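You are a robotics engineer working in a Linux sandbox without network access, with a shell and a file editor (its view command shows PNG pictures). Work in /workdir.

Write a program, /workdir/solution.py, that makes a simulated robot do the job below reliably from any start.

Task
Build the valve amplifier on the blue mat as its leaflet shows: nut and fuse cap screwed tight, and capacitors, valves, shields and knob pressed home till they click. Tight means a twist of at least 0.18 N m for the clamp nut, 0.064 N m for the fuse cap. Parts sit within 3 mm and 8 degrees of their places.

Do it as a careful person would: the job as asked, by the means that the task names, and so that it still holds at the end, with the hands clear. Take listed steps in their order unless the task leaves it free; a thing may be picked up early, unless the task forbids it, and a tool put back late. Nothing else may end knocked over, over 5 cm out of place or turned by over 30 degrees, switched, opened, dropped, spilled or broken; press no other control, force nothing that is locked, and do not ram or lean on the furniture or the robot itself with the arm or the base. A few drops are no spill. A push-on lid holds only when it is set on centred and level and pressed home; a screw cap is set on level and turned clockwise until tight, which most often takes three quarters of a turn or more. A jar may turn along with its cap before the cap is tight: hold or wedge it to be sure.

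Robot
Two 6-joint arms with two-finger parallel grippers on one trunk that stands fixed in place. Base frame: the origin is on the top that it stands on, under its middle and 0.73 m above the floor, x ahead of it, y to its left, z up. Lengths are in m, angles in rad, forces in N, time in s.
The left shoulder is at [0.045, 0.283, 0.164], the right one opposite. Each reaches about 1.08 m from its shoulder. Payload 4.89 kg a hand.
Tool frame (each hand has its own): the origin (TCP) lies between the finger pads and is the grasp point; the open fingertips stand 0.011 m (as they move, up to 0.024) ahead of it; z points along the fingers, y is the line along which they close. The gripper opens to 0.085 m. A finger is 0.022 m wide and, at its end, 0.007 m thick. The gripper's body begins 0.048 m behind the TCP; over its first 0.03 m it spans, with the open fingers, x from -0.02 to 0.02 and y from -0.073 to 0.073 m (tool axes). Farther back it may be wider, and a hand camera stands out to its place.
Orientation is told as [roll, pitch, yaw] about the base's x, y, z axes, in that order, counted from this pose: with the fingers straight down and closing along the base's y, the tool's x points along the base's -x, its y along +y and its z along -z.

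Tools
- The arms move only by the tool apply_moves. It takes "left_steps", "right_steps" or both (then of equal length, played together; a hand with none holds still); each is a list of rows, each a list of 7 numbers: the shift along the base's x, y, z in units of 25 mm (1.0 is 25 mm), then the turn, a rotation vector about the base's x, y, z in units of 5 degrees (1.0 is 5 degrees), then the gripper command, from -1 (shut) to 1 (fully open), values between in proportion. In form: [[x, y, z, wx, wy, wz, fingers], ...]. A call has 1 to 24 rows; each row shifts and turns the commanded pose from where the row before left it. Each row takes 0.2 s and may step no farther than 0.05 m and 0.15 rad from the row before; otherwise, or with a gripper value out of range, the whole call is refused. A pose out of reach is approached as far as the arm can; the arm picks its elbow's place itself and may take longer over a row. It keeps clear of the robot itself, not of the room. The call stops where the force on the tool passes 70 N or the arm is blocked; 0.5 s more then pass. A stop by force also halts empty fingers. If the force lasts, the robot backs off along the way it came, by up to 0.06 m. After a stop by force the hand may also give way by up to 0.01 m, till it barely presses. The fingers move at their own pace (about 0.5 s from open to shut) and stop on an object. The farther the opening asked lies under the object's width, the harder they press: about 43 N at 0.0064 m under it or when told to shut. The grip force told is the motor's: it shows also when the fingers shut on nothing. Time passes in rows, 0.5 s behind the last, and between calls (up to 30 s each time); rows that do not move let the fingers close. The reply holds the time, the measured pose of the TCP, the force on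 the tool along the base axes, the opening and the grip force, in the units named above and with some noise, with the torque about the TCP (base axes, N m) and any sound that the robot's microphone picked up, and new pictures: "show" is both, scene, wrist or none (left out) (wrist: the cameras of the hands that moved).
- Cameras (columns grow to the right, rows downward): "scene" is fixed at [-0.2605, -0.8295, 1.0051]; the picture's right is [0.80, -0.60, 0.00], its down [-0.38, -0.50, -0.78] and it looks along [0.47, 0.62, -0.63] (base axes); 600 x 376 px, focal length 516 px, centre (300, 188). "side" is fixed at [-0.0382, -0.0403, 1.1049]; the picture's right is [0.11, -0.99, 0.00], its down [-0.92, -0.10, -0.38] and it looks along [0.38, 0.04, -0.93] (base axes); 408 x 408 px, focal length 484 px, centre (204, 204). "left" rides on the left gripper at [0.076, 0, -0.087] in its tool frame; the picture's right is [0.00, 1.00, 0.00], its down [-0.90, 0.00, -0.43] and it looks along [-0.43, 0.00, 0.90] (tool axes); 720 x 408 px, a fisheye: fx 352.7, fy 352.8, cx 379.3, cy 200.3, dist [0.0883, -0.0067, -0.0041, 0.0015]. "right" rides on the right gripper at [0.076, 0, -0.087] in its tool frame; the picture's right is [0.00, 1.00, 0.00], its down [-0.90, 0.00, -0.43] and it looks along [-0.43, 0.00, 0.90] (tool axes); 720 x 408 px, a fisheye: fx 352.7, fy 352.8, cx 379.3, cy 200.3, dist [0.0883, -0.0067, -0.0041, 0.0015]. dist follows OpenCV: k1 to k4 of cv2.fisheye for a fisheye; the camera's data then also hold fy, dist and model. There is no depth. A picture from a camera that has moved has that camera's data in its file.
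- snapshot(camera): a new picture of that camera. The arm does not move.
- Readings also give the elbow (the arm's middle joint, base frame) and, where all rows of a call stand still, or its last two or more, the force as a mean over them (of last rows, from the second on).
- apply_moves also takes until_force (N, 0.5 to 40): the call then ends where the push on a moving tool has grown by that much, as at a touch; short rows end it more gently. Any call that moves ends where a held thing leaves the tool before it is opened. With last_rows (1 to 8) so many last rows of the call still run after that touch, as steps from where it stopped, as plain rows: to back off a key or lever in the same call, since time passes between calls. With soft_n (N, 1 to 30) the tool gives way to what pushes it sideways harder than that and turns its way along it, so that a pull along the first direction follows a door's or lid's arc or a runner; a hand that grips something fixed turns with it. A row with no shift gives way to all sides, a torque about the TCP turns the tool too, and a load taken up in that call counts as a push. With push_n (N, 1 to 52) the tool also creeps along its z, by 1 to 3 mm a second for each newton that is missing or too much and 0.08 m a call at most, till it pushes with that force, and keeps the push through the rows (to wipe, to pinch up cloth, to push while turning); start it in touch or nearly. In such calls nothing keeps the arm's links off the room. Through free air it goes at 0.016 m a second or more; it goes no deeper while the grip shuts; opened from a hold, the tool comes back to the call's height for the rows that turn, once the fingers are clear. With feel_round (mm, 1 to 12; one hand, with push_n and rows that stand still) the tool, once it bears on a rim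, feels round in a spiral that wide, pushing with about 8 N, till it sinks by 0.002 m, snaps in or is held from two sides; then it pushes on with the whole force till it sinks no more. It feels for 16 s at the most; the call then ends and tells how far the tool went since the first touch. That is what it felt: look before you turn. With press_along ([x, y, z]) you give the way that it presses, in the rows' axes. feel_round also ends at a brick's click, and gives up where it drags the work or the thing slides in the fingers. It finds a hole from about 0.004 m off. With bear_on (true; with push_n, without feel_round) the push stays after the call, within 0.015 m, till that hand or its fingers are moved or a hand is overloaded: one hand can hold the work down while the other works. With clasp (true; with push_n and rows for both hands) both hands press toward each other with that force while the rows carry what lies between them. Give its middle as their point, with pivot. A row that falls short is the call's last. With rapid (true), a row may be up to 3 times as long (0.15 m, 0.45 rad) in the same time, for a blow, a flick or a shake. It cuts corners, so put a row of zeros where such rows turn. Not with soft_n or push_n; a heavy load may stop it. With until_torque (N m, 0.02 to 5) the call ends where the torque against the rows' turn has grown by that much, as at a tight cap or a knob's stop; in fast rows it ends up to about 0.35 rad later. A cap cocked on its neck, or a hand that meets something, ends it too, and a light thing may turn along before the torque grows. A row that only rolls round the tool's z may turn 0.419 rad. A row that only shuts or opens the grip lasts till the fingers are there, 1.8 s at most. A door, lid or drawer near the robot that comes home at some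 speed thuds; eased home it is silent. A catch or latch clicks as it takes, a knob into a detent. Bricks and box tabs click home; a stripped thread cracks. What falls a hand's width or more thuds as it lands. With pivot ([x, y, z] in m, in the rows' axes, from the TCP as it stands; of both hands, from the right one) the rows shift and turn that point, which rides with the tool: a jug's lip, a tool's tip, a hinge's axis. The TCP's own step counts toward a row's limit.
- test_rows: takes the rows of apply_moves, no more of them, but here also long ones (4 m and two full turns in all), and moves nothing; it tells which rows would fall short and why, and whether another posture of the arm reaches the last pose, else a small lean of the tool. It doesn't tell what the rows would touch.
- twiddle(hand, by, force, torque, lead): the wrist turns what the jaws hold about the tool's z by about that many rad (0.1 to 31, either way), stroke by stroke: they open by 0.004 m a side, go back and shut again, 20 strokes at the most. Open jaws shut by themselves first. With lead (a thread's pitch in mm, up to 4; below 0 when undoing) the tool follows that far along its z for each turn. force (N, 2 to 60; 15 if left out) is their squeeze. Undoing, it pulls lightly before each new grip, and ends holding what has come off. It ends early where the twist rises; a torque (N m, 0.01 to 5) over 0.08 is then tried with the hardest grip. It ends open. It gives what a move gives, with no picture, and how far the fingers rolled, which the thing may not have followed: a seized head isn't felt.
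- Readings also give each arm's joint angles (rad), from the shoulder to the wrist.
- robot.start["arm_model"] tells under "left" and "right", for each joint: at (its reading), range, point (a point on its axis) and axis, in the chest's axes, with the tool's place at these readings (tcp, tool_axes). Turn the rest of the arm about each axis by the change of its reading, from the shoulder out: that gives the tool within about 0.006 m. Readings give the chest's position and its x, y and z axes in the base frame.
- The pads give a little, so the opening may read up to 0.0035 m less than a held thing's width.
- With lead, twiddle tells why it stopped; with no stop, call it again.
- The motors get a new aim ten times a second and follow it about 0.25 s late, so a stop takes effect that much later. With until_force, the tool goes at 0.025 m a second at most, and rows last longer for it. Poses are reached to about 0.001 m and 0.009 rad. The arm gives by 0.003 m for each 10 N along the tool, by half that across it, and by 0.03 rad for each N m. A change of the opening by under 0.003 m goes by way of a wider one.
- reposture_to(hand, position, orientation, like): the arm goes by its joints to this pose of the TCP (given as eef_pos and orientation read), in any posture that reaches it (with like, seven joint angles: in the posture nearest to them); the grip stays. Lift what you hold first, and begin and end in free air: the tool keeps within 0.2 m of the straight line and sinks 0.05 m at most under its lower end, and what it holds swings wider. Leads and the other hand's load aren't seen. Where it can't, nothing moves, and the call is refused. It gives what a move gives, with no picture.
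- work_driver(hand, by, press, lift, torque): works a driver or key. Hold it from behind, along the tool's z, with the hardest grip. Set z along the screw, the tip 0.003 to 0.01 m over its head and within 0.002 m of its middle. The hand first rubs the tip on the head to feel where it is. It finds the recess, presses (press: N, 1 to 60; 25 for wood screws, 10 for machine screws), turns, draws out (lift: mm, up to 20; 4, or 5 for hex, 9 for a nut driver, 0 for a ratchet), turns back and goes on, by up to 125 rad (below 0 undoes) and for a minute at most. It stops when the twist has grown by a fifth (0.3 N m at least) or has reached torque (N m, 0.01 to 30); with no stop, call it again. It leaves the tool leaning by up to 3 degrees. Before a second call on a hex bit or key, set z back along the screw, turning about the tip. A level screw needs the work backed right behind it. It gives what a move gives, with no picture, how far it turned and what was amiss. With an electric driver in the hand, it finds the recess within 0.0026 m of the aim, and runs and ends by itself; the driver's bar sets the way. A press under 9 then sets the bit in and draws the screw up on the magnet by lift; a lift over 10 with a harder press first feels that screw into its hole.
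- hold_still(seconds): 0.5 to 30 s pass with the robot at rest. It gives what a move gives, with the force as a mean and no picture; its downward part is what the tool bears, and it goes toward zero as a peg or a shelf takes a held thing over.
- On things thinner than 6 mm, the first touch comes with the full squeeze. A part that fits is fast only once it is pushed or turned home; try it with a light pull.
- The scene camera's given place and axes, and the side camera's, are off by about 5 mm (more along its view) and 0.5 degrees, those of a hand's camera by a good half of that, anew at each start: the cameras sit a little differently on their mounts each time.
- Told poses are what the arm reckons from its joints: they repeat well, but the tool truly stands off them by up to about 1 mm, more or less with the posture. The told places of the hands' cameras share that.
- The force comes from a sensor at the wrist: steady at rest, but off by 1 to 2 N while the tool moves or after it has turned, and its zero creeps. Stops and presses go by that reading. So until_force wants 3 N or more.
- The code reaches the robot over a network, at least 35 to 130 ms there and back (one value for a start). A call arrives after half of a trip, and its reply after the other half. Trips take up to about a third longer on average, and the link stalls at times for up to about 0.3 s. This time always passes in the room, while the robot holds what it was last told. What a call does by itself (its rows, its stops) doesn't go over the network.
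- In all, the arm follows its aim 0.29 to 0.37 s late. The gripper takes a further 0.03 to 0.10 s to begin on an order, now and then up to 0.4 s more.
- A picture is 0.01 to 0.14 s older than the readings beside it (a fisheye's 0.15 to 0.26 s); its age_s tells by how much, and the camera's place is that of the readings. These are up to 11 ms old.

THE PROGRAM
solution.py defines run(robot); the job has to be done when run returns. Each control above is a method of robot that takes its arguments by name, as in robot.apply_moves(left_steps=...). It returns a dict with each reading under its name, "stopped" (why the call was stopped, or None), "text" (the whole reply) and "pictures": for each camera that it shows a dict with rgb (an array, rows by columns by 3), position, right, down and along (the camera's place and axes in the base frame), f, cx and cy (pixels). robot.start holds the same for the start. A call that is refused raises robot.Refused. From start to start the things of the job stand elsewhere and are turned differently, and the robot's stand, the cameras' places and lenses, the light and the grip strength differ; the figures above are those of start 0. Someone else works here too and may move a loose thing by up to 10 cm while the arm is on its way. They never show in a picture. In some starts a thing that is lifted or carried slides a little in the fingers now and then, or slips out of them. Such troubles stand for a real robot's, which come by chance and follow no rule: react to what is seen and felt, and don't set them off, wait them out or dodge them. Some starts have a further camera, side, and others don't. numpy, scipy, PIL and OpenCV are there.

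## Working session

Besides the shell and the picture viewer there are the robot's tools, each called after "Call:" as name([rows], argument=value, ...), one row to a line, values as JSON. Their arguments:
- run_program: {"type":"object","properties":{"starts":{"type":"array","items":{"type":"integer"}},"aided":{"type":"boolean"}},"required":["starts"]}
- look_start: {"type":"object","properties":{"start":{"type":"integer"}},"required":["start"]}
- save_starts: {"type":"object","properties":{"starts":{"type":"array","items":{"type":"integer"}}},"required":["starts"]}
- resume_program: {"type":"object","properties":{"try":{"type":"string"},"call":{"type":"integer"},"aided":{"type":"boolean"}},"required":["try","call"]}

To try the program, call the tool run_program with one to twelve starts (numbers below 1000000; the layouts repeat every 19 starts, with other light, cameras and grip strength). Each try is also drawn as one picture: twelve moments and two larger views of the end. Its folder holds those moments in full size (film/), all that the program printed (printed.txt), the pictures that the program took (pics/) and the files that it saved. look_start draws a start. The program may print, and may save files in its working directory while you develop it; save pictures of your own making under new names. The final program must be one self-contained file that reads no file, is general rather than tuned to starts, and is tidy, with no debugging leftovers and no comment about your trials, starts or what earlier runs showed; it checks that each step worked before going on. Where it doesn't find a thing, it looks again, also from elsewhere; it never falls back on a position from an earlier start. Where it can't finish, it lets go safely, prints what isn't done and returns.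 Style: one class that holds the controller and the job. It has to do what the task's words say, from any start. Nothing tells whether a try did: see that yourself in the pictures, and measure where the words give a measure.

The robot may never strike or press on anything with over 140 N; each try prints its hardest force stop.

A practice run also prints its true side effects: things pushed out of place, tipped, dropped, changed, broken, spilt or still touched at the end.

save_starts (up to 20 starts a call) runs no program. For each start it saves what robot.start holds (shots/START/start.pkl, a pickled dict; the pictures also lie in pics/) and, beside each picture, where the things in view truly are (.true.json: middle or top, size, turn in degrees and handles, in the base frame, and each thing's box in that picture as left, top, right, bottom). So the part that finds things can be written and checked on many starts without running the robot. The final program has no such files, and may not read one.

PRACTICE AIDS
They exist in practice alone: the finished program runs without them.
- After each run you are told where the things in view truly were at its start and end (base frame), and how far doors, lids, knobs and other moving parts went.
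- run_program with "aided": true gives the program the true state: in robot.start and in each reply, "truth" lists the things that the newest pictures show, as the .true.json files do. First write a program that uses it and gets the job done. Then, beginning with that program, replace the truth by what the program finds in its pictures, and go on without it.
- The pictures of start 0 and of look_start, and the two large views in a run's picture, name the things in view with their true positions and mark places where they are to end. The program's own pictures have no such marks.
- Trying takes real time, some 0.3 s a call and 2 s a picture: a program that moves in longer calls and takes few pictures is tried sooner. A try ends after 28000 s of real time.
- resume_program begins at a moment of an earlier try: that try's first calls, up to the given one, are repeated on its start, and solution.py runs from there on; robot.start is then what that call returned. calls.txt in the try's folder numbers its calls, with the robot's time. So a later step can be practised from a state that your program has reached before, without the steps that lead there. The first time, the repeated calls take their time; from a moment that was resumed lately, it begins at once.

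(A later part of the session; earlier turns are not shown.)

```bash
cat /tmp/bash_jobs.1000/4dbad7577788/stdout | tail -80; cat /tmp/bash_jobs.1000/4dbad7577788/stderr | tail; cat /tmp/bash_jobs.1000/4dbad7577788/rc; ps aux | grep python | head; free -m
```

```text
agent     2899  0.0  0.0   4320  2628 ?        S    05:06   0:00 grep python
               total        used        free      shared  buff/cache   available
Mem:            3984        1139        2532          13         534        2845
Swap:              0           0           0cat: /tmp/bash_jobs.1000/4dbad7577788/rc: No such file or directory
```

```bash
cd /workdir; wc -l dev/src/*; cat dev/build.sh; ls dev runs
```

```text
   34 dev/src/00_head.py
   89 dev/src/05_models.py
  158 dev/src/10_geom.py
  314 dev/src/20_vision.py
  277 dev/src/30_class.py
  308 dev/src/40_find.py
  157 dev/src/50_handle.py
  128 dev/src/60_job.py
 1465 total
#!/bin/bash
cd /workdir; cat dev/src/*.py > dev/core.py; cat dev/core.py "$@" > solution.py; python3 -c "import ast;ast.parse(open('solution.py').read())"
dev:
aid.py
ba.pkl
ba.py
base0.py
build.sh
cal.pkl
cam.py
collect.py
core.py
data.py
e1.py
e2.py
e3.py
e4.py
m1.py
m2.py
m3.py
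mont.py
refine.py
refine2.py
scene20.pkl
scene21.pkl
scene22.pkl
scene23.pkl
scene24.pkl
scene26.pkl
scene27.pkl
scene28.pkl
scene29.pkl
scene31.pkl
scene32.pkl
scene34.pkl
scene36.pkl
scene37.pkl
show.sh
src
t1.py
t2.py
v3.py

runs:
002_start0
003_start19
004_start0
005_start22
005_start23
005_start29
006_start20
006_start21
006_start24
006_start26
006_start27
006_start28
006_start31
006_start32
006_start34
006_start36
006_start37
006_start38
007_start38
008_start14
009_start12
009_start18
010_start18
011_start18
012_start12
013_start12
014_start14
015_start3
```

```bash
cd /workdir; cat dev/src/00_head.py dev/src/05_models.py dev/src/10_geom.py
```

```text
"""Builds the valve amplifier on the blue mat, in the order of its leaflet.

Lengths are in metres and angles in radians unless a table says otherwise.
A pose is [x, y, z, roll, pitch, yaw] of a tool, as the robot tells it.
"""
import itertools
from types import SimpleNamespace as Record

import cv2
import numpy as np
from scipy.spatial import KDTree
from scipy.spatial.transform import Rotation

MM = 0.001
UP = np.array([0.0, 0.0, 1.0])
HANDS = ("right", "left")
OTHER = {"right": "left", "left": "right"}
INWARD = {"right": 1.0, "left": -1.0}
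FULL_OPENING = 0.085
ARM_GIVE = np.array([0.15, 0.15, 0.3]) * MM
SWINGS = (0.0, 0.5, 1.0)
CAMERA_PLACE = np.array([0.076, 0.0, -0.087])
CAMERA_ALONG = np.array([-0.43, 0.0, 0.903])
MAST_FOOT = (np.zeros(3), UP, 0.049, 0.09)
MAST_PLATE = (np.array([-0.012, 0.0, 0.097]), np.eye(3), np.array([0.092, 0.025, 0.01]))
MAST_POLE = (np.array([0.0, 0.0, 0.1]), np.array([-0.2, 0.0, 0.9]), 0.02)

# The bench, measured from the middle of the blue mat.
MAT_HALF = np.array([0.16, 0.275])
MAT_TOP = 0.002
LEFT_WALL, FAR_WALL, NEAR_EDGE = 0.585, 0.37, -0.42
LEAFLET_FOOT, LEAFLET_SLOPE, LEAFLET_TOP = 0.155, 0.47, 0.27
LOOSE_TOP = 0.085

# Paints: mean and spread of warmth, of purple against green, and of lightness; all against the bench's.
PAINTS = {
    "mat": ((-0.35, -0.02, -0.3), (0.11, 0.15, 0.7)),
    "wood": ((0.25, 0.1, -0.45), (0.09, 0.15, 0.6)),
    "white": ((0.01, -0.01, 0.5), (0.06, 0.06, 0.3)),
    "copper": ((0.52, 0.1, -1.05), (0.26, 0.2, 0.5)),
    "orange": ((0.52, 0.03, -0.6), (0.26, 0.24, 0.55)),
    "red": ((0.22, 0.68, -1.0), (0.22, 0.2, 0.5)),
    "brass": ((0.15, -0.37, -0.8), (0.25, 0.13, 0.7)),
    "cream": ((0.08, -0.09, -0.3), (0.11, 0.08, 0.55)),
    "brown": ((0.0, 0.15, -1.3), (0.2, 0.1, 0.5)),
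    "black": ((-0.1, 0.03, -1.5), (0.15, 0.08, 0.4)),
    "grey": ((-0.04, 0.02, -0.7), (0.06, 0.06, 0.35)),
    "steel": ((-0.05, 0.03, -0.3), (0.07, 0.06, 0.7)),
}

# Round things as stacks of tubes: outer radius, inner radius, from, to (all in mm), paint.
# Glass hides nothing; an inner radius below zero makes a dome.
SHAPES = {
    "transformer": [(28, 8.3, 3.5, 24, "copper"), (24.5, 11, 24, 28, "copper")],
    "dish": [(23, 20.5, 0, 9, "steel"), (20.5, 3.3, 0, 3, "steel")],
    "nut": [(7, 3, 0, 8.3, "black"), (13.5, 3, 8.3, 20, "black")],
    "fuse": [(3.1, 0, 0, 6, "steel"), (3, 0, 6, 26, "glass"), (3.1, 0, 26, 32, "steel")],
    "fuse cap": [(10.4, 7, 0, 12, "orange"), (10.4, 0, 12, 25, "orange")],
    "capacitor": [(12.4, 0, 0, 30, "red"), (12.4, 0, 30, 33, "steel"), (12.4, 10, 33, 42, "red"),
                  (10, 0, 33, 42, "steel")],
    "small valve": [(10.3, 0, 5.5, 9.5, "black"), (10.2, 0, 9.5, 42, "glass"), (9, 0, 14, 15, "steel"),
                    (5.5, 0, 15, 36, "grey"), (10, -1, 42, 51, "steel")],
    "shield": [(13.9, 11.5, 0, 44, "brass")],
    "large valve": [(14.4, 0, 6, 23.5, "brown"), (14.2, 0, 23.5, 63, "glass"), (12.8, 0, 28, 29, "steel"),
                    (7.8, 0, 29, 58, "grey"), (14, -1, 63, 74, "steel")],
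    "knob": [(14, 3.2, 0, 12, "cream"), (14, 0, 12, 17, "cream")],
    "post": [(7.6, 0, 0, 18, "black"), (3, 0, 18, 41.5, "steel")],
    "fuse holder": [(6.6, 3.7, 0, 17.3, "black")],
    "clip": [(15.7, 12.8, 0, 10, "steel")],
    "small socket": [(11.2, 6.8, 0, 7, "cream")],
    "large socket": [(16.2, 10.2, 0, 7, "cream")],
    "shaft": [(5, 0, 0, 3.5, "steel"), (3, 0, 3.5, 14.5, "steel")],
}

# The chassis in its own frame, whose origin lies under its middle. Fixtures are in mm from the plate's middle.
CHASSIS_HALF = np.array([0.141, 0.066])
PLATE_HALF = np.array([0.1288, 0.064])
PLATE_TOP, CHEEK_TOP = 0.045, 0.046
FIXTURES = [("post", 12, 30, 0), ("fuse holder", 100, 35, 0), ("clip", -110, 38, 0), ("clip", -62, 38, 0),
            ("small socket", -50, -33, 0), ("small socket", 50, -33, 0),
            ("large socket", -106, -33, 0), ("large socket", 106, -33, 0), ("shaft", 0, -40, 0)]

# The rack in its own frame. Its holes are place and radius in mm; the fuse comes in the first.
RACK_HALF = np.array([0.1415, 0.02])
RACK_TOP, RACK_FLOOR = 0.011, 0.004
RACK_HOLES = [(-119.6, 3.7), (-64.6, 7.2), (-9.5, 7.2), (50.7, 10.6), (116.3, 10.6)]

# The leaflet's steps. Each names a part, its fixture and how it is fastened, and tells in mm how high
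# the part's foot is over the plate where it meets a rim and where it is home.
STEPS = [("transformer", "post", "rest", 18, 0),
         ("dish", "post", "rest", 42, 28),
         ("nut", "post", "screw", 42, 31),
         ("fuse", "fuse holder", "rest", 17, 0),
         ("fuse cap", "fuse holder", "screw", 17, 10.3),
         ("capacitor", "clip", "click", 10, 0),
         ("small valve", "small socket", "click", 7, 0),
         ("shield", "small socket", "click", 7, 0),
         ("large valve", "large socket", "click", 7, 0),
         ("knob", "shaft", "click", 15, 3)]

# The twist that is applied, in N m: about half as much again as counts as tight. Pitch is in mm.
TWIST = {"nut": 0.27, "fuse cap": 0.1}
THREAD_PITCH = 1.0

# Heights in mm at which parts may be gripped; the first is the one for fitting them.
GRIP_HEIGHTS = {"transformer": (11, 17), "dish": (6, 8), "nut": (12.5, 16), "fuse": (25, 16), "fuse cap": (15, 19),
                "capacitor": (23, 33), "small valve": (24, 36), "shield": (25, 35), "large valve": (40, 55, 16),
                "knob": (8, 12)}

# Likely errors of place and turn before a fit.
CAMERA_LEEWAY = np.array([0.002, 0.002, 0.003, 0.004, 0.004, 0.004, 0.5, 0.5, 0.001, 0.001])
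SWAY_LEEWAY = np.array([0.0005, 0.0005, 0.0005, 0.002, 0.002, 0.002])
FLAT_LEEWAY = np.array([0.01, 0.01, 1e-5, 1e-5, 1e-5, 0.05])
TIPPED_LEEWAY = np.array([0.01, 0.01, 0.001, 0.02, 0.02, 0.05])
NEAR_LEEWAY = np.array([0.003, 0.003, 1e-5, 1e-5, 1e-5, 0.005])

# Scores from which a thing counts as seen, and from which it is worth a closer look.
SURE, LIKELY = 0.42, 0.28

# What the hands look at to survey the bench: x and y from the mat's middle, and the yaw.
SURVEY = {"left": [(-0.03, 0.33, -1.6), (-0.05, 0.12, -1.6), (-0.05, -0.1, -1.6), (0.06, 0.1, 0.0), (0.0, 0.32, 1.1)],
          "right": [(0.06, -0.15, 0.0), (-0.05, -0.29, 1.6), (-0.07, -0.06, 1.6), (-0.07, 0.2, 1.6),
                    (-0.24, 0.12, 2.7), (-0.24, -0.15, 3.6)]}

def unit(v):
    return v / (np.linalg.norm(v, axis=-1, keepdims=True) + 1e-12)


def wrap(angle):
    return (angle + np.pi) % (2 * np.pi) - np.pi


def heading(angle):
    """The level unit vector at this angle."""
    return np.stack([np.cos(angle), np.sin(angle), np.zeros_like(angle)], -1)


def yawed(angle):
    return Rotation.from_rotvec(angle * UP).as_matrix()


def tool_axes(pose):
    """The tool's axes as the columns of a matrix, for one pose or a list of them."""
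    return Rotation.from_euler("xyz", np.asarray(pose)[..., 3:]).as_matrix() * [-1.0, 1.0, -1.0]


def pose_with(point, place, yaw, pitch=0.0):
    """The pose that brings a point of the tool frame to a place in the base frame."""
    pose = np.array([0.0, 0.0, 0.0, 0.0, pitch, yaw])
    pose[:3] = place - tool_axes(pose) @ point
    return pose


def pose_holding(hold, foot, axis, yaw):
    """The pose, at about this yaw, that brings a part held so in the tool frame to a foot and an axis."""
    closing = heading(yaw + np.pi / 2)
    frames = []
    for along, across in ((axis, closing), (hold.axis, np.array([0.0, 1.0, 0.0]))):
        third = unit(np.cross(along, across))
        frames.append(np.column_stack([along, np.cross(third, along), third]))
    axes = frames[0] @ frames[1].T
    return np.append(foot - axes @ hold.foot, Rotation.from_matrix(axes * [-1.0, 1.0, -1.0]).as_euler("xyz"))


def shifted(pose, by):
    return np.concatenate([pose[:3] + by, pose[3:]])


def between(start, goal, step=0.04, turn=0.14):
    """Poses in even steps from start to goal, both included."""
    way = goal - start
    count = max(np.linalg.norm(way[:3]) / step, (np.hypot(way[4], way[5]) + abs(way[3])) / turn, 1)
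    return np.linspace(start, goal, int(np.ceil(count)) + 1)


def fingertip(opening):
    """How far the fingertips stand ahead of the TCP: they swing on an arc."""
    return np.sqrt(0.0571 ** 2 - (opening / 2 - 0.0049) ** 2) - 0.0328


def hand_spheres(opening):
    """The hand as spheres [x, y, z, radius] in the tool frame."""
    half, tip = opening / 2 / MM, fingertip(opening) / MM
    knuckle, crank = np.array([half + 22, tip - 50]), np.array([57, -58 - 0.5 * half])
    spheres = [(0, 0, -64, 18), (55, 0, -112, 11), (-42, 0, -92, 17), (-42, 0, -108, 17),
               (0, 0, -122, 42), (0, 0, -160, 42)]
    for side in (-1, 1):
        for x, back in itertools.product((-11, -4, 4, 11), (0, 7, 17, 27, 37)):
            spheres += [(x, side * (half + out), tip - back, 0) for out in (0, 13 if back else 7)]
        for x in (-7, 7):
            spheres.append((x, side * (half + 11), tip - 48, 11))
            spheres += [(x, side * y, z, 12) for y, z in np.linspace(knuckle, crank, 4)]
        spheres += [(0, side * 24, -76, 19), (84, side * 8, -96, 19)]
    return np.array(spheres) * MM


def part_spheres(part):
    """Points on a part's mantle, as spheres without radius."""
    across = unit(np.cross(part.axis, np.eye(3)[np.abs(part.axis).argmin()]))
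    ring = Rotation.from_rotvec(np.arange(8)[:, None] * np.pi / 4 * part.axis).apply(across) * part.kind.radius
    points = part.foot + np.linspace(0, part.kind.height, 5)[:, None, None] * part.axis + ring
    return np.pad(points.reshape(-1, 3), ((0, 0), (0, 1)))


def placed(poses, spheres):
    """The middles of spheres of the tool frame in the base frame, for each pose."""
    return poses[:, None, :3] + spheres[:, :3] @ tool_axes(poses).swapaxes(1, 2)


def lowest(poses, spheres):
    return (placed(poses, spheres)[..., 2] - spheres[:, 3]).min(1)


def box_gap(points, middle, axes, half):
    """Signed distance of points from a box."""
    q = np.abs((points - middle) @ axes) - half
    return np.linalg.norm(np.maximum(q, 0), axis=-1) + np.minimum(q.max(-1), 0)


def cylinder_gap(points, foot, axis, radius, length):
    """Signed distance of points from a cylinder with flat ends."""
    d = points - foot
    along = d @ axis
    out = np.sqrt(np.maximum((d * d).sum(-1) - along ** 2, 0)) - radius
    beyond = np.abs(along - length / 2) - length / 2
    return np.hypot(np.maximum(out, 0), np.maximum(beyond, 0)) + np.minimum(np.maximum(out, beyond), 0)


def capsule_gap(points, a, b, radius):
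    """Signed distance of points from a capsule; a and b broadcast against the points."""
    way, d = b - a, points - a
    share = np.clip((d * way).sum(-1) / (way * way).sum(-1), 0, 1)
    return np.linalg.norm(d - share[..., None] * way, axis=-1) - radius


def mast_gap(points):
    """Distance from the mast between the arms: its foot, its plate and its pole."""
    return np.minimum.reduce([cylinder_gap(points, *MAST_FOOT), box_gap(points, *MAST_PLATE),
                              capsule_gap(points, *MAST_POLE)])


def slab(thing, half, height):
    """The box (middle, axes, half size) of a flat thing that stands on its foot."""
    return thing.foot + height / 2 * thing.axes[:, 2], thing.axes, np.append(half, height / 2)


def lens_radius(angle, k):
    a2 = angle * angle
    return angle * (1 + a2 * (k[0] + a2 * (k[1] + a2 * (k[2] + a2 * k[3]))))


def project(view, points):
    """Pixels of points of the base frame in a hand camera's picture."""
    q = (points - view.place) @ view.axes
    off = np.hypot(q[..., 0], q[..., 1]) + 1e-9
    scale = lens_radius(np.minimum(np.arctan2(off, q[..., 2]), 1.5), view.dist) / off
    return q[..., :2] * scale[..., None] * view.focal + view.centre


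def rays(view, pixels):
    """Unit directions in the base frame along which these pixels look."""
    m = (pixels - view.centre) / view.focal
    angles = np.linspace(0, 1.5, 300)
    angle = np.interp(np.linalg.norm(m, axis=-1), lens_radius(angles, view.dist), angles)[..., None]
    return np.concatenate([unit(m) * np.sin(angle), np.cos(angle)], -1) @ view.axes.T


def sample(image, pixels):
    """Interpolated values of an image at an array of pixels; zero outside it."""
    flat = pixels.reshape(-1, 2).astype(np.float32)
    width = min(max(len(flat), 1), 2048)
    grid = np.zeros((len(flat) // width + 1, width, 2), np.float32)
    grid.reshape(-1, 2)[:len(flat)] = flat
    values = cv2.remap(image, grid, None, cv2.INTER_LINEAR)
    return values.reshape((-1,) + image.shape[2:])[:len(flat)].reshape(pixels.shape[:-1] + image.shape[2:])


def level_grid(low, high, cell, z):
    x, y = np.meshgrid(np.arange(low[0], high[0], cell), np.arange(low[1], high[1], cell), indexing="ij")
    return np.stack([x, y, np.full_like(x, z)], -1)
```

```bash
cd /workdir; cat dev/src/20_vision.py
```

```text
def round_kind(name):
    """A round thing's size, and the points by which it is known in a picture.

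    Points are [toward the camera, sideways, along the axis]. For each slant of
    the line of sight, a table tells which of them the thing itself hides.
    """
    tubes = SHAPES[name]

    def paint_at(points):
        out, z = np.hypot(points[..., 0], points[..., 1]), points[..., 2]
        found = np.full(z.shape, -1)
        for outer, inner, low, high, paint in tubes:
            bulge = np.sqrt(np.clip(1 - ((z - low) / (high - low)) ** 2, 0, 1)) if inner < 0 else 1
            if paint != "glass":
                found[(out < outer * bulge) & (out >= inner) & (z >= low) & (z < high)] = list(PAINTS).index(paint)
        return found

    def seen(points):
        slants = np.linspace(0, np.pi, 37)
        sight = np.stack([np.sin(slants), 0 * slants, np.cos(slants)], -1)
        line = np.arange(0.8, 60, 0.8)[:, None, None, None] * sight[:, None] + np.array(points)
        return (paint_at(line) >= 0).sum(0) < 1

    edges, spots, domes = [], [], []
    rings = {(r, z) for outer, inner, low, high, paint in tubes if inner >= 0 and paint != "glass"
             for r in (outer, inner) for z in (low, high) if r > 0}
    for r, z in sorted(rings):
        a, b, c, d = paint_at(np.array([[r + dr, 0, z + dz] for dr in (-0.2, 0.2) for dz in (-0.2, 0.2)]))
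        if (a, b) != (c, d) and (a, c) != (b, d):
            count = 2 * int(np.clip(r, 5, 14))
            for out in heading((np.arange(count) + 0.5) * 2 * np.pi / count):
                edges.append((r * out + z * UP, np.cross(UP, out) * 2 * np.pi * r / count))
    for outer, inner, low, high, paint in tubes:
        if inner < 0:
            domes.append((outer * MM, low * MM, (high - low) * MM))
            spots.append((0, 0, high - 0.2))
            continue
        count = int(np.ceil((high - low) / 4.5))
        for z in low + (np.arange(count) + 0.5) * (high - low) / count:
            faint = 0.4 if paint == "glass" else 1.0
            edges += [((0, side * outer, z), faint * (high - low) / count * UP) for side in (-1, 1)]
        if paint != "glass":
            count = round((high - low) / 9)
            spots += [(outer - 0.2) * heading(angle) + (low + (k + 0.5) * (high - low) / count) * UP
                      for k in range(count) for angle in (-0.7, 0.0, 0.7)]
            if outer - inner > 3:
                spots += [(outer + inner) / 2 * heading(k * np.pi / 2) + z * UP
                          for k in range(4) for z in (low + 0.2, high - 0.2)]
    points, tangents = np.array(edges, float).swapaxes(0, 1)
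    spots = np.array(spots)
    paints = np.array(list(PAINTS.values()))[paint_at(spots)]
    return Record(name=name, radius=max(t[0] for t in tubes) * MM, height=max(t[3] for t in tubes) * MM,
                  points=points * MM, tangents=tangents * MM, points_seen=seen(points), domes=domes,
                  spots=spots * MM, spots_seen=seen(spots), paint=(paints[:, 0], paints[:, 1]))


KINDS = {name: round_kind(name) for name in SHAPES}


def facing(kind, feet, axes, camera):
    """Frames (as rows) of round things, turned toward the camera, and the slant of its line of sight."""
    sight = unit(camera - feet - kind.height / 2 * axes)
    sideways = unit(np.cross(axes, sight + 1e-7))
    slant = np.arccos(np.clip((sight * axes).sum(-1), -1, 1))
    return np.stack([np.cross(sideways, axes), sideways, axes], -2), slant


def slant_row(slant):
    return np.rint(slant * 36 / np.pi).astype(int)


def round_outline(kind, feet, axes, camera, stride=1):
    """Edge points and their tangents, for a list of poses. Tangents of hidden points are zero."""
    frames, slant = facing(kind, feet, axes, camera)
    tangents = kind.tangents[::stride] * kind.points_seen[slant_row(slant), ::stride, None]
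    points = np.broadcast_to(kind.points[::stride], tangents.shape)
    for radius, low, rise in kind.domes:
        angle = np.linspace(-1.4, 1.4, 9)[::min(stride, 4), None]
        far = unit(np.stack([-np.cos(slant) / rise, 0 * slant, np.sin(slant) / radius], -1))[:, None]
        sideways, scale = np.array([0.0, 1.0, 0.0]), np.array([radius, radius, rise])
        points = np.concatenate([points, (np.cos(angle) * far + np.sin(angle) * sideways) * scale + low * UP], 1)
        tangents = np.concatenate([tangents, (np.cos(angle) * sideways - np.sin(angle) * far) * scale * 0.35], 1)
    return feet[:, None] + points @ frames, tangents @ frames


def rectangle_outline(low, high, z, step=0.006):
    """Edge points and tangents of a level rectangle."""
    corners = np.array([[*low, z], [high[0], low[1], z], [*high, z], [low[0], high[1], z], [*low, z]])
    knots = np.concatenate([np.linspace(a, b, int(np.linalg.norm(b - a) / step) + 1, endpoint=False)
                            for a, b in zip(corners, corners[1:])] + [corners[:1]])
    return (knots[1:] + knots[:-1]) / 2, np.diff(knots, axis=0)


def circle_outline(middle, radius):
    out = heading(np.arange(16) * np.pi / 8)
    return middle + radius * out, np.cross(UP, out) * radius * np.pi / 8


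def mounted(chassis, fixture):
    """A fixture, or a part that is home, as it stands on the chassis."""
    foot = chassis.foot + chassis.axes @ (np.multiply(fixture[1:], MM) + PLATE_TOP * UP)
    return Record(kind=KINDS[fixture[0]], foot=foot, axis=chassis.axes[:, 2])


def uncovered(fixtures):
    """Those fixtures on which nothing wider has been put since."""
    return [one for k, one in enumerate(fixtures) if not any(
        later[1:3] == one[1:3] and KINDS[later[0]].radius > KINDS[one[0]].radius for later in fixtures[k + 1:])]


def outline(thing, camera):
    """Edge points and tangents of a round part, or of a flat thing with its fixtures."""
    if hasattr(thing, "kind"):
        points, tangents = round_outline(thing.kind, thing.foot[None], thing.axis[None], camera)
        return points[0], tangents[0]
    pieces = [(thing.foot + points @ thing.axes.T, tangents @ thing.axes.T) for points, tangents in thing.edges]
    pieces += [outline(mounted(thing, fixture), camera) for fixture in uncovered(thing.fixtures)]
    return tuple(np.concatenate(column) for column in zip(*pieces))


def moved(thing, shift, turn=np.eye(3)):
    """A copy of a thing, turned about its foot and shifted."""
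    copy = Record(**vars(thing))
    copy.foot = thing.foot + shift
    if hasattr(thing, "kind"):
        copy.axis = turn @ thing.axis
    else:
        copy.axes = turn @ thing.axes
    return copy


def box_range(origin, ways, middle, axes, half):
    """How far rays run before they meet a box."""
    start, way = (origin - middle) @ axes, ways @ axes + 1e-9
    entry = ((-np.sign(way) * half - start) / way).max(-1)
    leave = ((np.sign(way) * half - start) / way).min(-1)
    return np.where((entry < leave) & (entry > 0), entry, 9.0)


def capsule_range(origin, ways, a, b, radius):
    """About how far rays run before they meet a capsule."""
    line, offset = b - a, a - origin
    slope, ahead = ways @ line, ways @ offset
    share = np.clip((slope * ahead - offset @ line) / (line @ line - slope ** 2 + 1e-9), 0, 1)
    along = ahead + share * slope
    miss = ((offset + share[..., None] * line) ** 2).sum(-1) - along ** 2
    return np.where((miss < radius ** 2) & (along > 0), along - np.sqrt(np.abs(radius ** 2 - miss)), 9.0)


def develop(view):
    """Adds to a view its colours, its gradients and how strongly and which way its edges run."""
    smooth = cv2.GaussianBlur(view.rgb.astype(np.float32), None, 0.9)
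    red, green, blue = np.moveaxis(np.log(smooth + 6), -1, 0)
    view.tint = np.stack([(red - blue) / 2, red + blue - 2 * green, np.log(smooth.mean(-1) + 6)], -1)
    channels = smooth @ np.float32([[0.33, 0.35, 0.2], [0.34, -0.35, 0.2], [0.33, 0.0, -0.4]])
    dx, dy = (cv2.Scharr(channels, -1, *order) / 32 for order in ((1, 0), (0, 1)))
    strength = np.sqrt((dx * dx + dy * dy).sum(-1))
    noise = np.percentile(strength, 35) + 0.004 * np.median(smooth)
    view.dx, view.dy = dx / noise, dy / noise
    twice = np.stack([(dx * dx - dy * dy).sum(-1), 2 * (dx * dy).sum(-1)], -1)
    view.sharp = twice / (strength ** 2 + (2.5 * noise) ** 2)[..., None]
    scale = float(view.focal[0] * MM / np.clip(view.place[2], 0.15, 0.45))
    view.broad = cv2.GaussianBlur(view.sharp, None, 1.4 * scale)
    around = cv2.GaussianBlur(np.dstack([view.sharp, np.linalg.norm(view.sharp, axis=-1)]), None, 10 * scale)
    view.busy = around[..., 2] - np.linalg.norm(around[..., :2], axis=-1)


def likeness(view, pixels, paint):
    """From 0 to 1, how much these pixels look like a paint."""
    mean, spread = paint
    return 1 / (1 + 0.12 * (((sample(view.tint, pixels) - view.white - mean) / spread) ** 2).sum(-1)) ** 3


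def in_sight(view, points):
    """Pixels of points, and whether the picture shows them."""
    pixels = project(view, points)
    inside = ((pixels > 3) & (pixels < np.array(view.rgb.shape[1::-1]) - 4)).all(-1)
    return pixels, inside & (np.linalg.norm(points - view.place, axis=-1) < sample(view.depth, pixels / 4) + 0.004)


def traced(view, points, tangents):
    """An outline in a picture: its pixels, its normals, and the length in sight that each point stands for."""
    pixels, shown = in_sight(view, points)
    run = (project(view, points + 0.1 * tangents) - pixels) * 10
    return pixels, unit(run)[..., ::-1] * [1, -1], np.linalg.norm(run, axis=-1) * shown


def edge_support(field, pixels, normals):
    """From -1 to 1, how well the picture's edges run along an outline at each of its points."""
    values, (nx, ny) = sample(field, pixels), np.moveaxis(normals, -1, 0)
    return values[..., 0] * (nx * nx - ny * ny) + values[..., 1] * 2 * nx * ny


def edge_offsets(view, thing, reach):
    """Finds the picture's edges near a thing's outline, within about this many metres.

    Gives the outline's points, how many pixels each lies off its edge, how that changes
    as the point moves, and how much the match is worth.
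    """
    points, tangents = outline(thing, view.place)
    pixels, normals, length = traced(view, points, tangents)
    points, pixels, normals, length = (a[length > 0.5] for a in (points, pixels, normals, length))
    slopes = np.stack([((project(view, points + 1e-4 * e) - pixels) * normals).sum(1) for e in np.eye(3)], 1) * 1e4
    span = np.maximum(reach * np.linalg.norm(slopes, axis=1), 2.0)[:, None]
    steps = np.linspace(-1.3, 1.3, 27) * span
    line = pixels[:, None] + steps[..., None] * normals[:, None]
    band = line + np.array([-2, 0, 2])[:, None, None, None] * (normals[:, None, ::-1] * [1, -1])
    across = sample(view.dx, band) * normals[:, :1, None] + sample(view.dy, band) * normals[:, 1:, None]
    response = np.linalg.norm(across.mean(0), axis=-1)
    before, at, after = response[:, :-2], response[:, 1:-1], response[:, 2:]
    merit = ((at > before) & (at >= after)) * at ** 2 / (at ** 2 + 9) * np.exp(-(steps[:, 1:-1] / span) ** 2)
    best = np.arange(len(points)), (merit * np.sqrt(at)).argmax(1)
    fine = (after - before)[best] / (2 * (2 * at - before - after)[best] + 1e-6)
    offsets = steps[:, 1:-1][best] + np.clip(fine, -1, 1) * 0.1 * span[:, 0]
    return Record(points=points, pixels=pixels, normals=normals, offsets=offsets, slopes=slopes,
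                  worth=merit[best] * np.minimum(length / 6, 1), span=span[:, 0])


def camera_slopes(view, match):
    """How matched points shift along their normals with each of the camera's errors."""
    from_centre = match.pixels - view.centre
    zoom = (from_centre * match.normals).sum(1)
    return np.column_stack([-match.slopes @ view.axes, -np.cross(match.points - view.place, match.slopes) @ view.axes,
                            match.normals, zoom, zoom * ((from_centre / view.focal) ** 2).sum(1)])


def outline_score(views, thing):
    """From 0 to 1, how much of a thing's outline the pictures bear out."""
    total = weight = 0.0
    for view in views:
        pixels, normals, length = traced(view, *outline(thing, view.place))
        total += (edge_support(view.sharp, pixels, normals) * length).sum()
        weight += length.sum()
    return total / (weight + 30)



def resemblance(views, kind, feet, axes, field="sharp", stride=1):
    """From 0 to 1, how well the pictures bear out a part's outline and colours at each of its poses."""
    edge, edge_weight, colour, colour_weight = np.zeros((4, len(feet)))
    middles = feet + kind.height / 2 * axes
    for view in views:
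        sight = middles - view.place
        distance = np.linalg.norm(sight, axis=1)
        near = np.flatnonzero((distance < 0.5) & (np.abs(project(view, middles) / view.centre - 1) < 1.1).all(1))
        pixels, normals, length = traced(view, *round_outline(kind, feet[near], axes[near], view.place, stride))
        edge[near] += (edge_support(getattr(view, field), pixels, normals) * length).sum(1) * stride
        edge_weight[near] += length.sum(1) * stride
        frames, slant = facing(kind, feet[near], axes[near], view.place)
        pixels, shown = in_sight(view, feet[near, None] + kind.spots @ frames)
        weight = (shown & kind.spots_seen[slant_row(slant)]) / distance[near, None]
        colour[near] += (likeness(view, pixels, kind.paint) * weight).sum(1)
        colour_weight[near] += weight.sum(1)
    return edge / (edge_weight + 30) * np.sqrt(np.minimum(colour / (colour_weight + 1) / 0.45, 1))


def leaning(tilts, count=24):
    """Axes that lean from the upright by these angles in degrees, all round."""
    return np.array([np.sin(tilt) * heading(k * 2 * np.pi / count) + np.cos(tilt) * UP
                     for tilt in np.radians(tilts) for k in range(count if np.sin(tilt) > 0.01 else 1)])


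def resting_foot(kind, places, axes):
    """Where the feet of parts are that rest with their middles over these places."""
    upright = np.abs(axes[..., 2:])
    height = upright * kind.height / 2 + np.sqrt(np.maximum(1 - upright ** 2, 0)) * kind.radius
    return places + height * UP - kind.height / 2 * axes


def middle_of(part):
    return part.foot + part.kind.height / 2 * part.axis


def part_gap(points, part):
    return cylinder_gap(points, part.foot, part.axis, part.kind.radius, part.kind.height)


def overlap(a, b):
    """Whether two parts would take up the same room."""
    return min(part_gap(np.vstack([part_spheres(one)[:, :3], middle_of(one)]), other).min()
               for one, other in ((a, b), (b, a))) < -0.003


def carried(hold, pose):
    """A part that is held so in the tool frame, as it stands in the base frame."""
    axes = tool_axes(pose)
    return Record(kind=hold.kind, foot=pose[:3] + axes @ hold.foot, axis=axes @ hold.axis)


def gripped(part, pose):
    """A part in the tool frame, as the fingers centre it."""
    axes = tool_axes(pose) * [1, 0, 1]
    return Record(kind=part.kind, foot=(part.foot - pose[:3]) @ axes, axis=unit(part.axis @ axes))


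def holds_for(part):
    """The ways to hold a part, with what each costs in detours and in firmness, the cheapest first.

    A part that stands level is held straight along the tool and fitted at once.
    From any other hold it is set down first: upright if the hold's slant allows, else lying.
    """
    kind, holds = part.kind, []
    pad_points = [(0, 3), (-7, 3), (7, 3), (-9.5, 1.5), (9.5, 1.5)]
    for slant, (rank, height), (aside, depth) in itertools.product(
            np.radians(np.arange(-150, 151, 10)), enumerate(GRIP_HEIGHTS[kind.name]), pad_points):
        axis = np.array([np.sin(slant), 0.0, -np.cos(slant)])
        lean = abs(abs(slant) - np.arccos(np.clip(part.axis[2], -1, 1)))
        if lean < 1.1:
            straight = not (slant or rank or aside) and lean < 0.045
            cost = 0.0 if straight else 0.8 + 0.4 * (slant ** 2 + lean ** 2) + 0.15 * rank + 0.004 * aside ** 2
            foot = np.array([aside * MM, 0.0, fingertip(2 * kind.radius) - depth * MM]) - height * MM * axis
            holds.append(Record(kind=kind, foot=foot, axis=axis, straight=straight, cost=cost))
    return sorted(holds, key=lambda hold: hold.cost)
```

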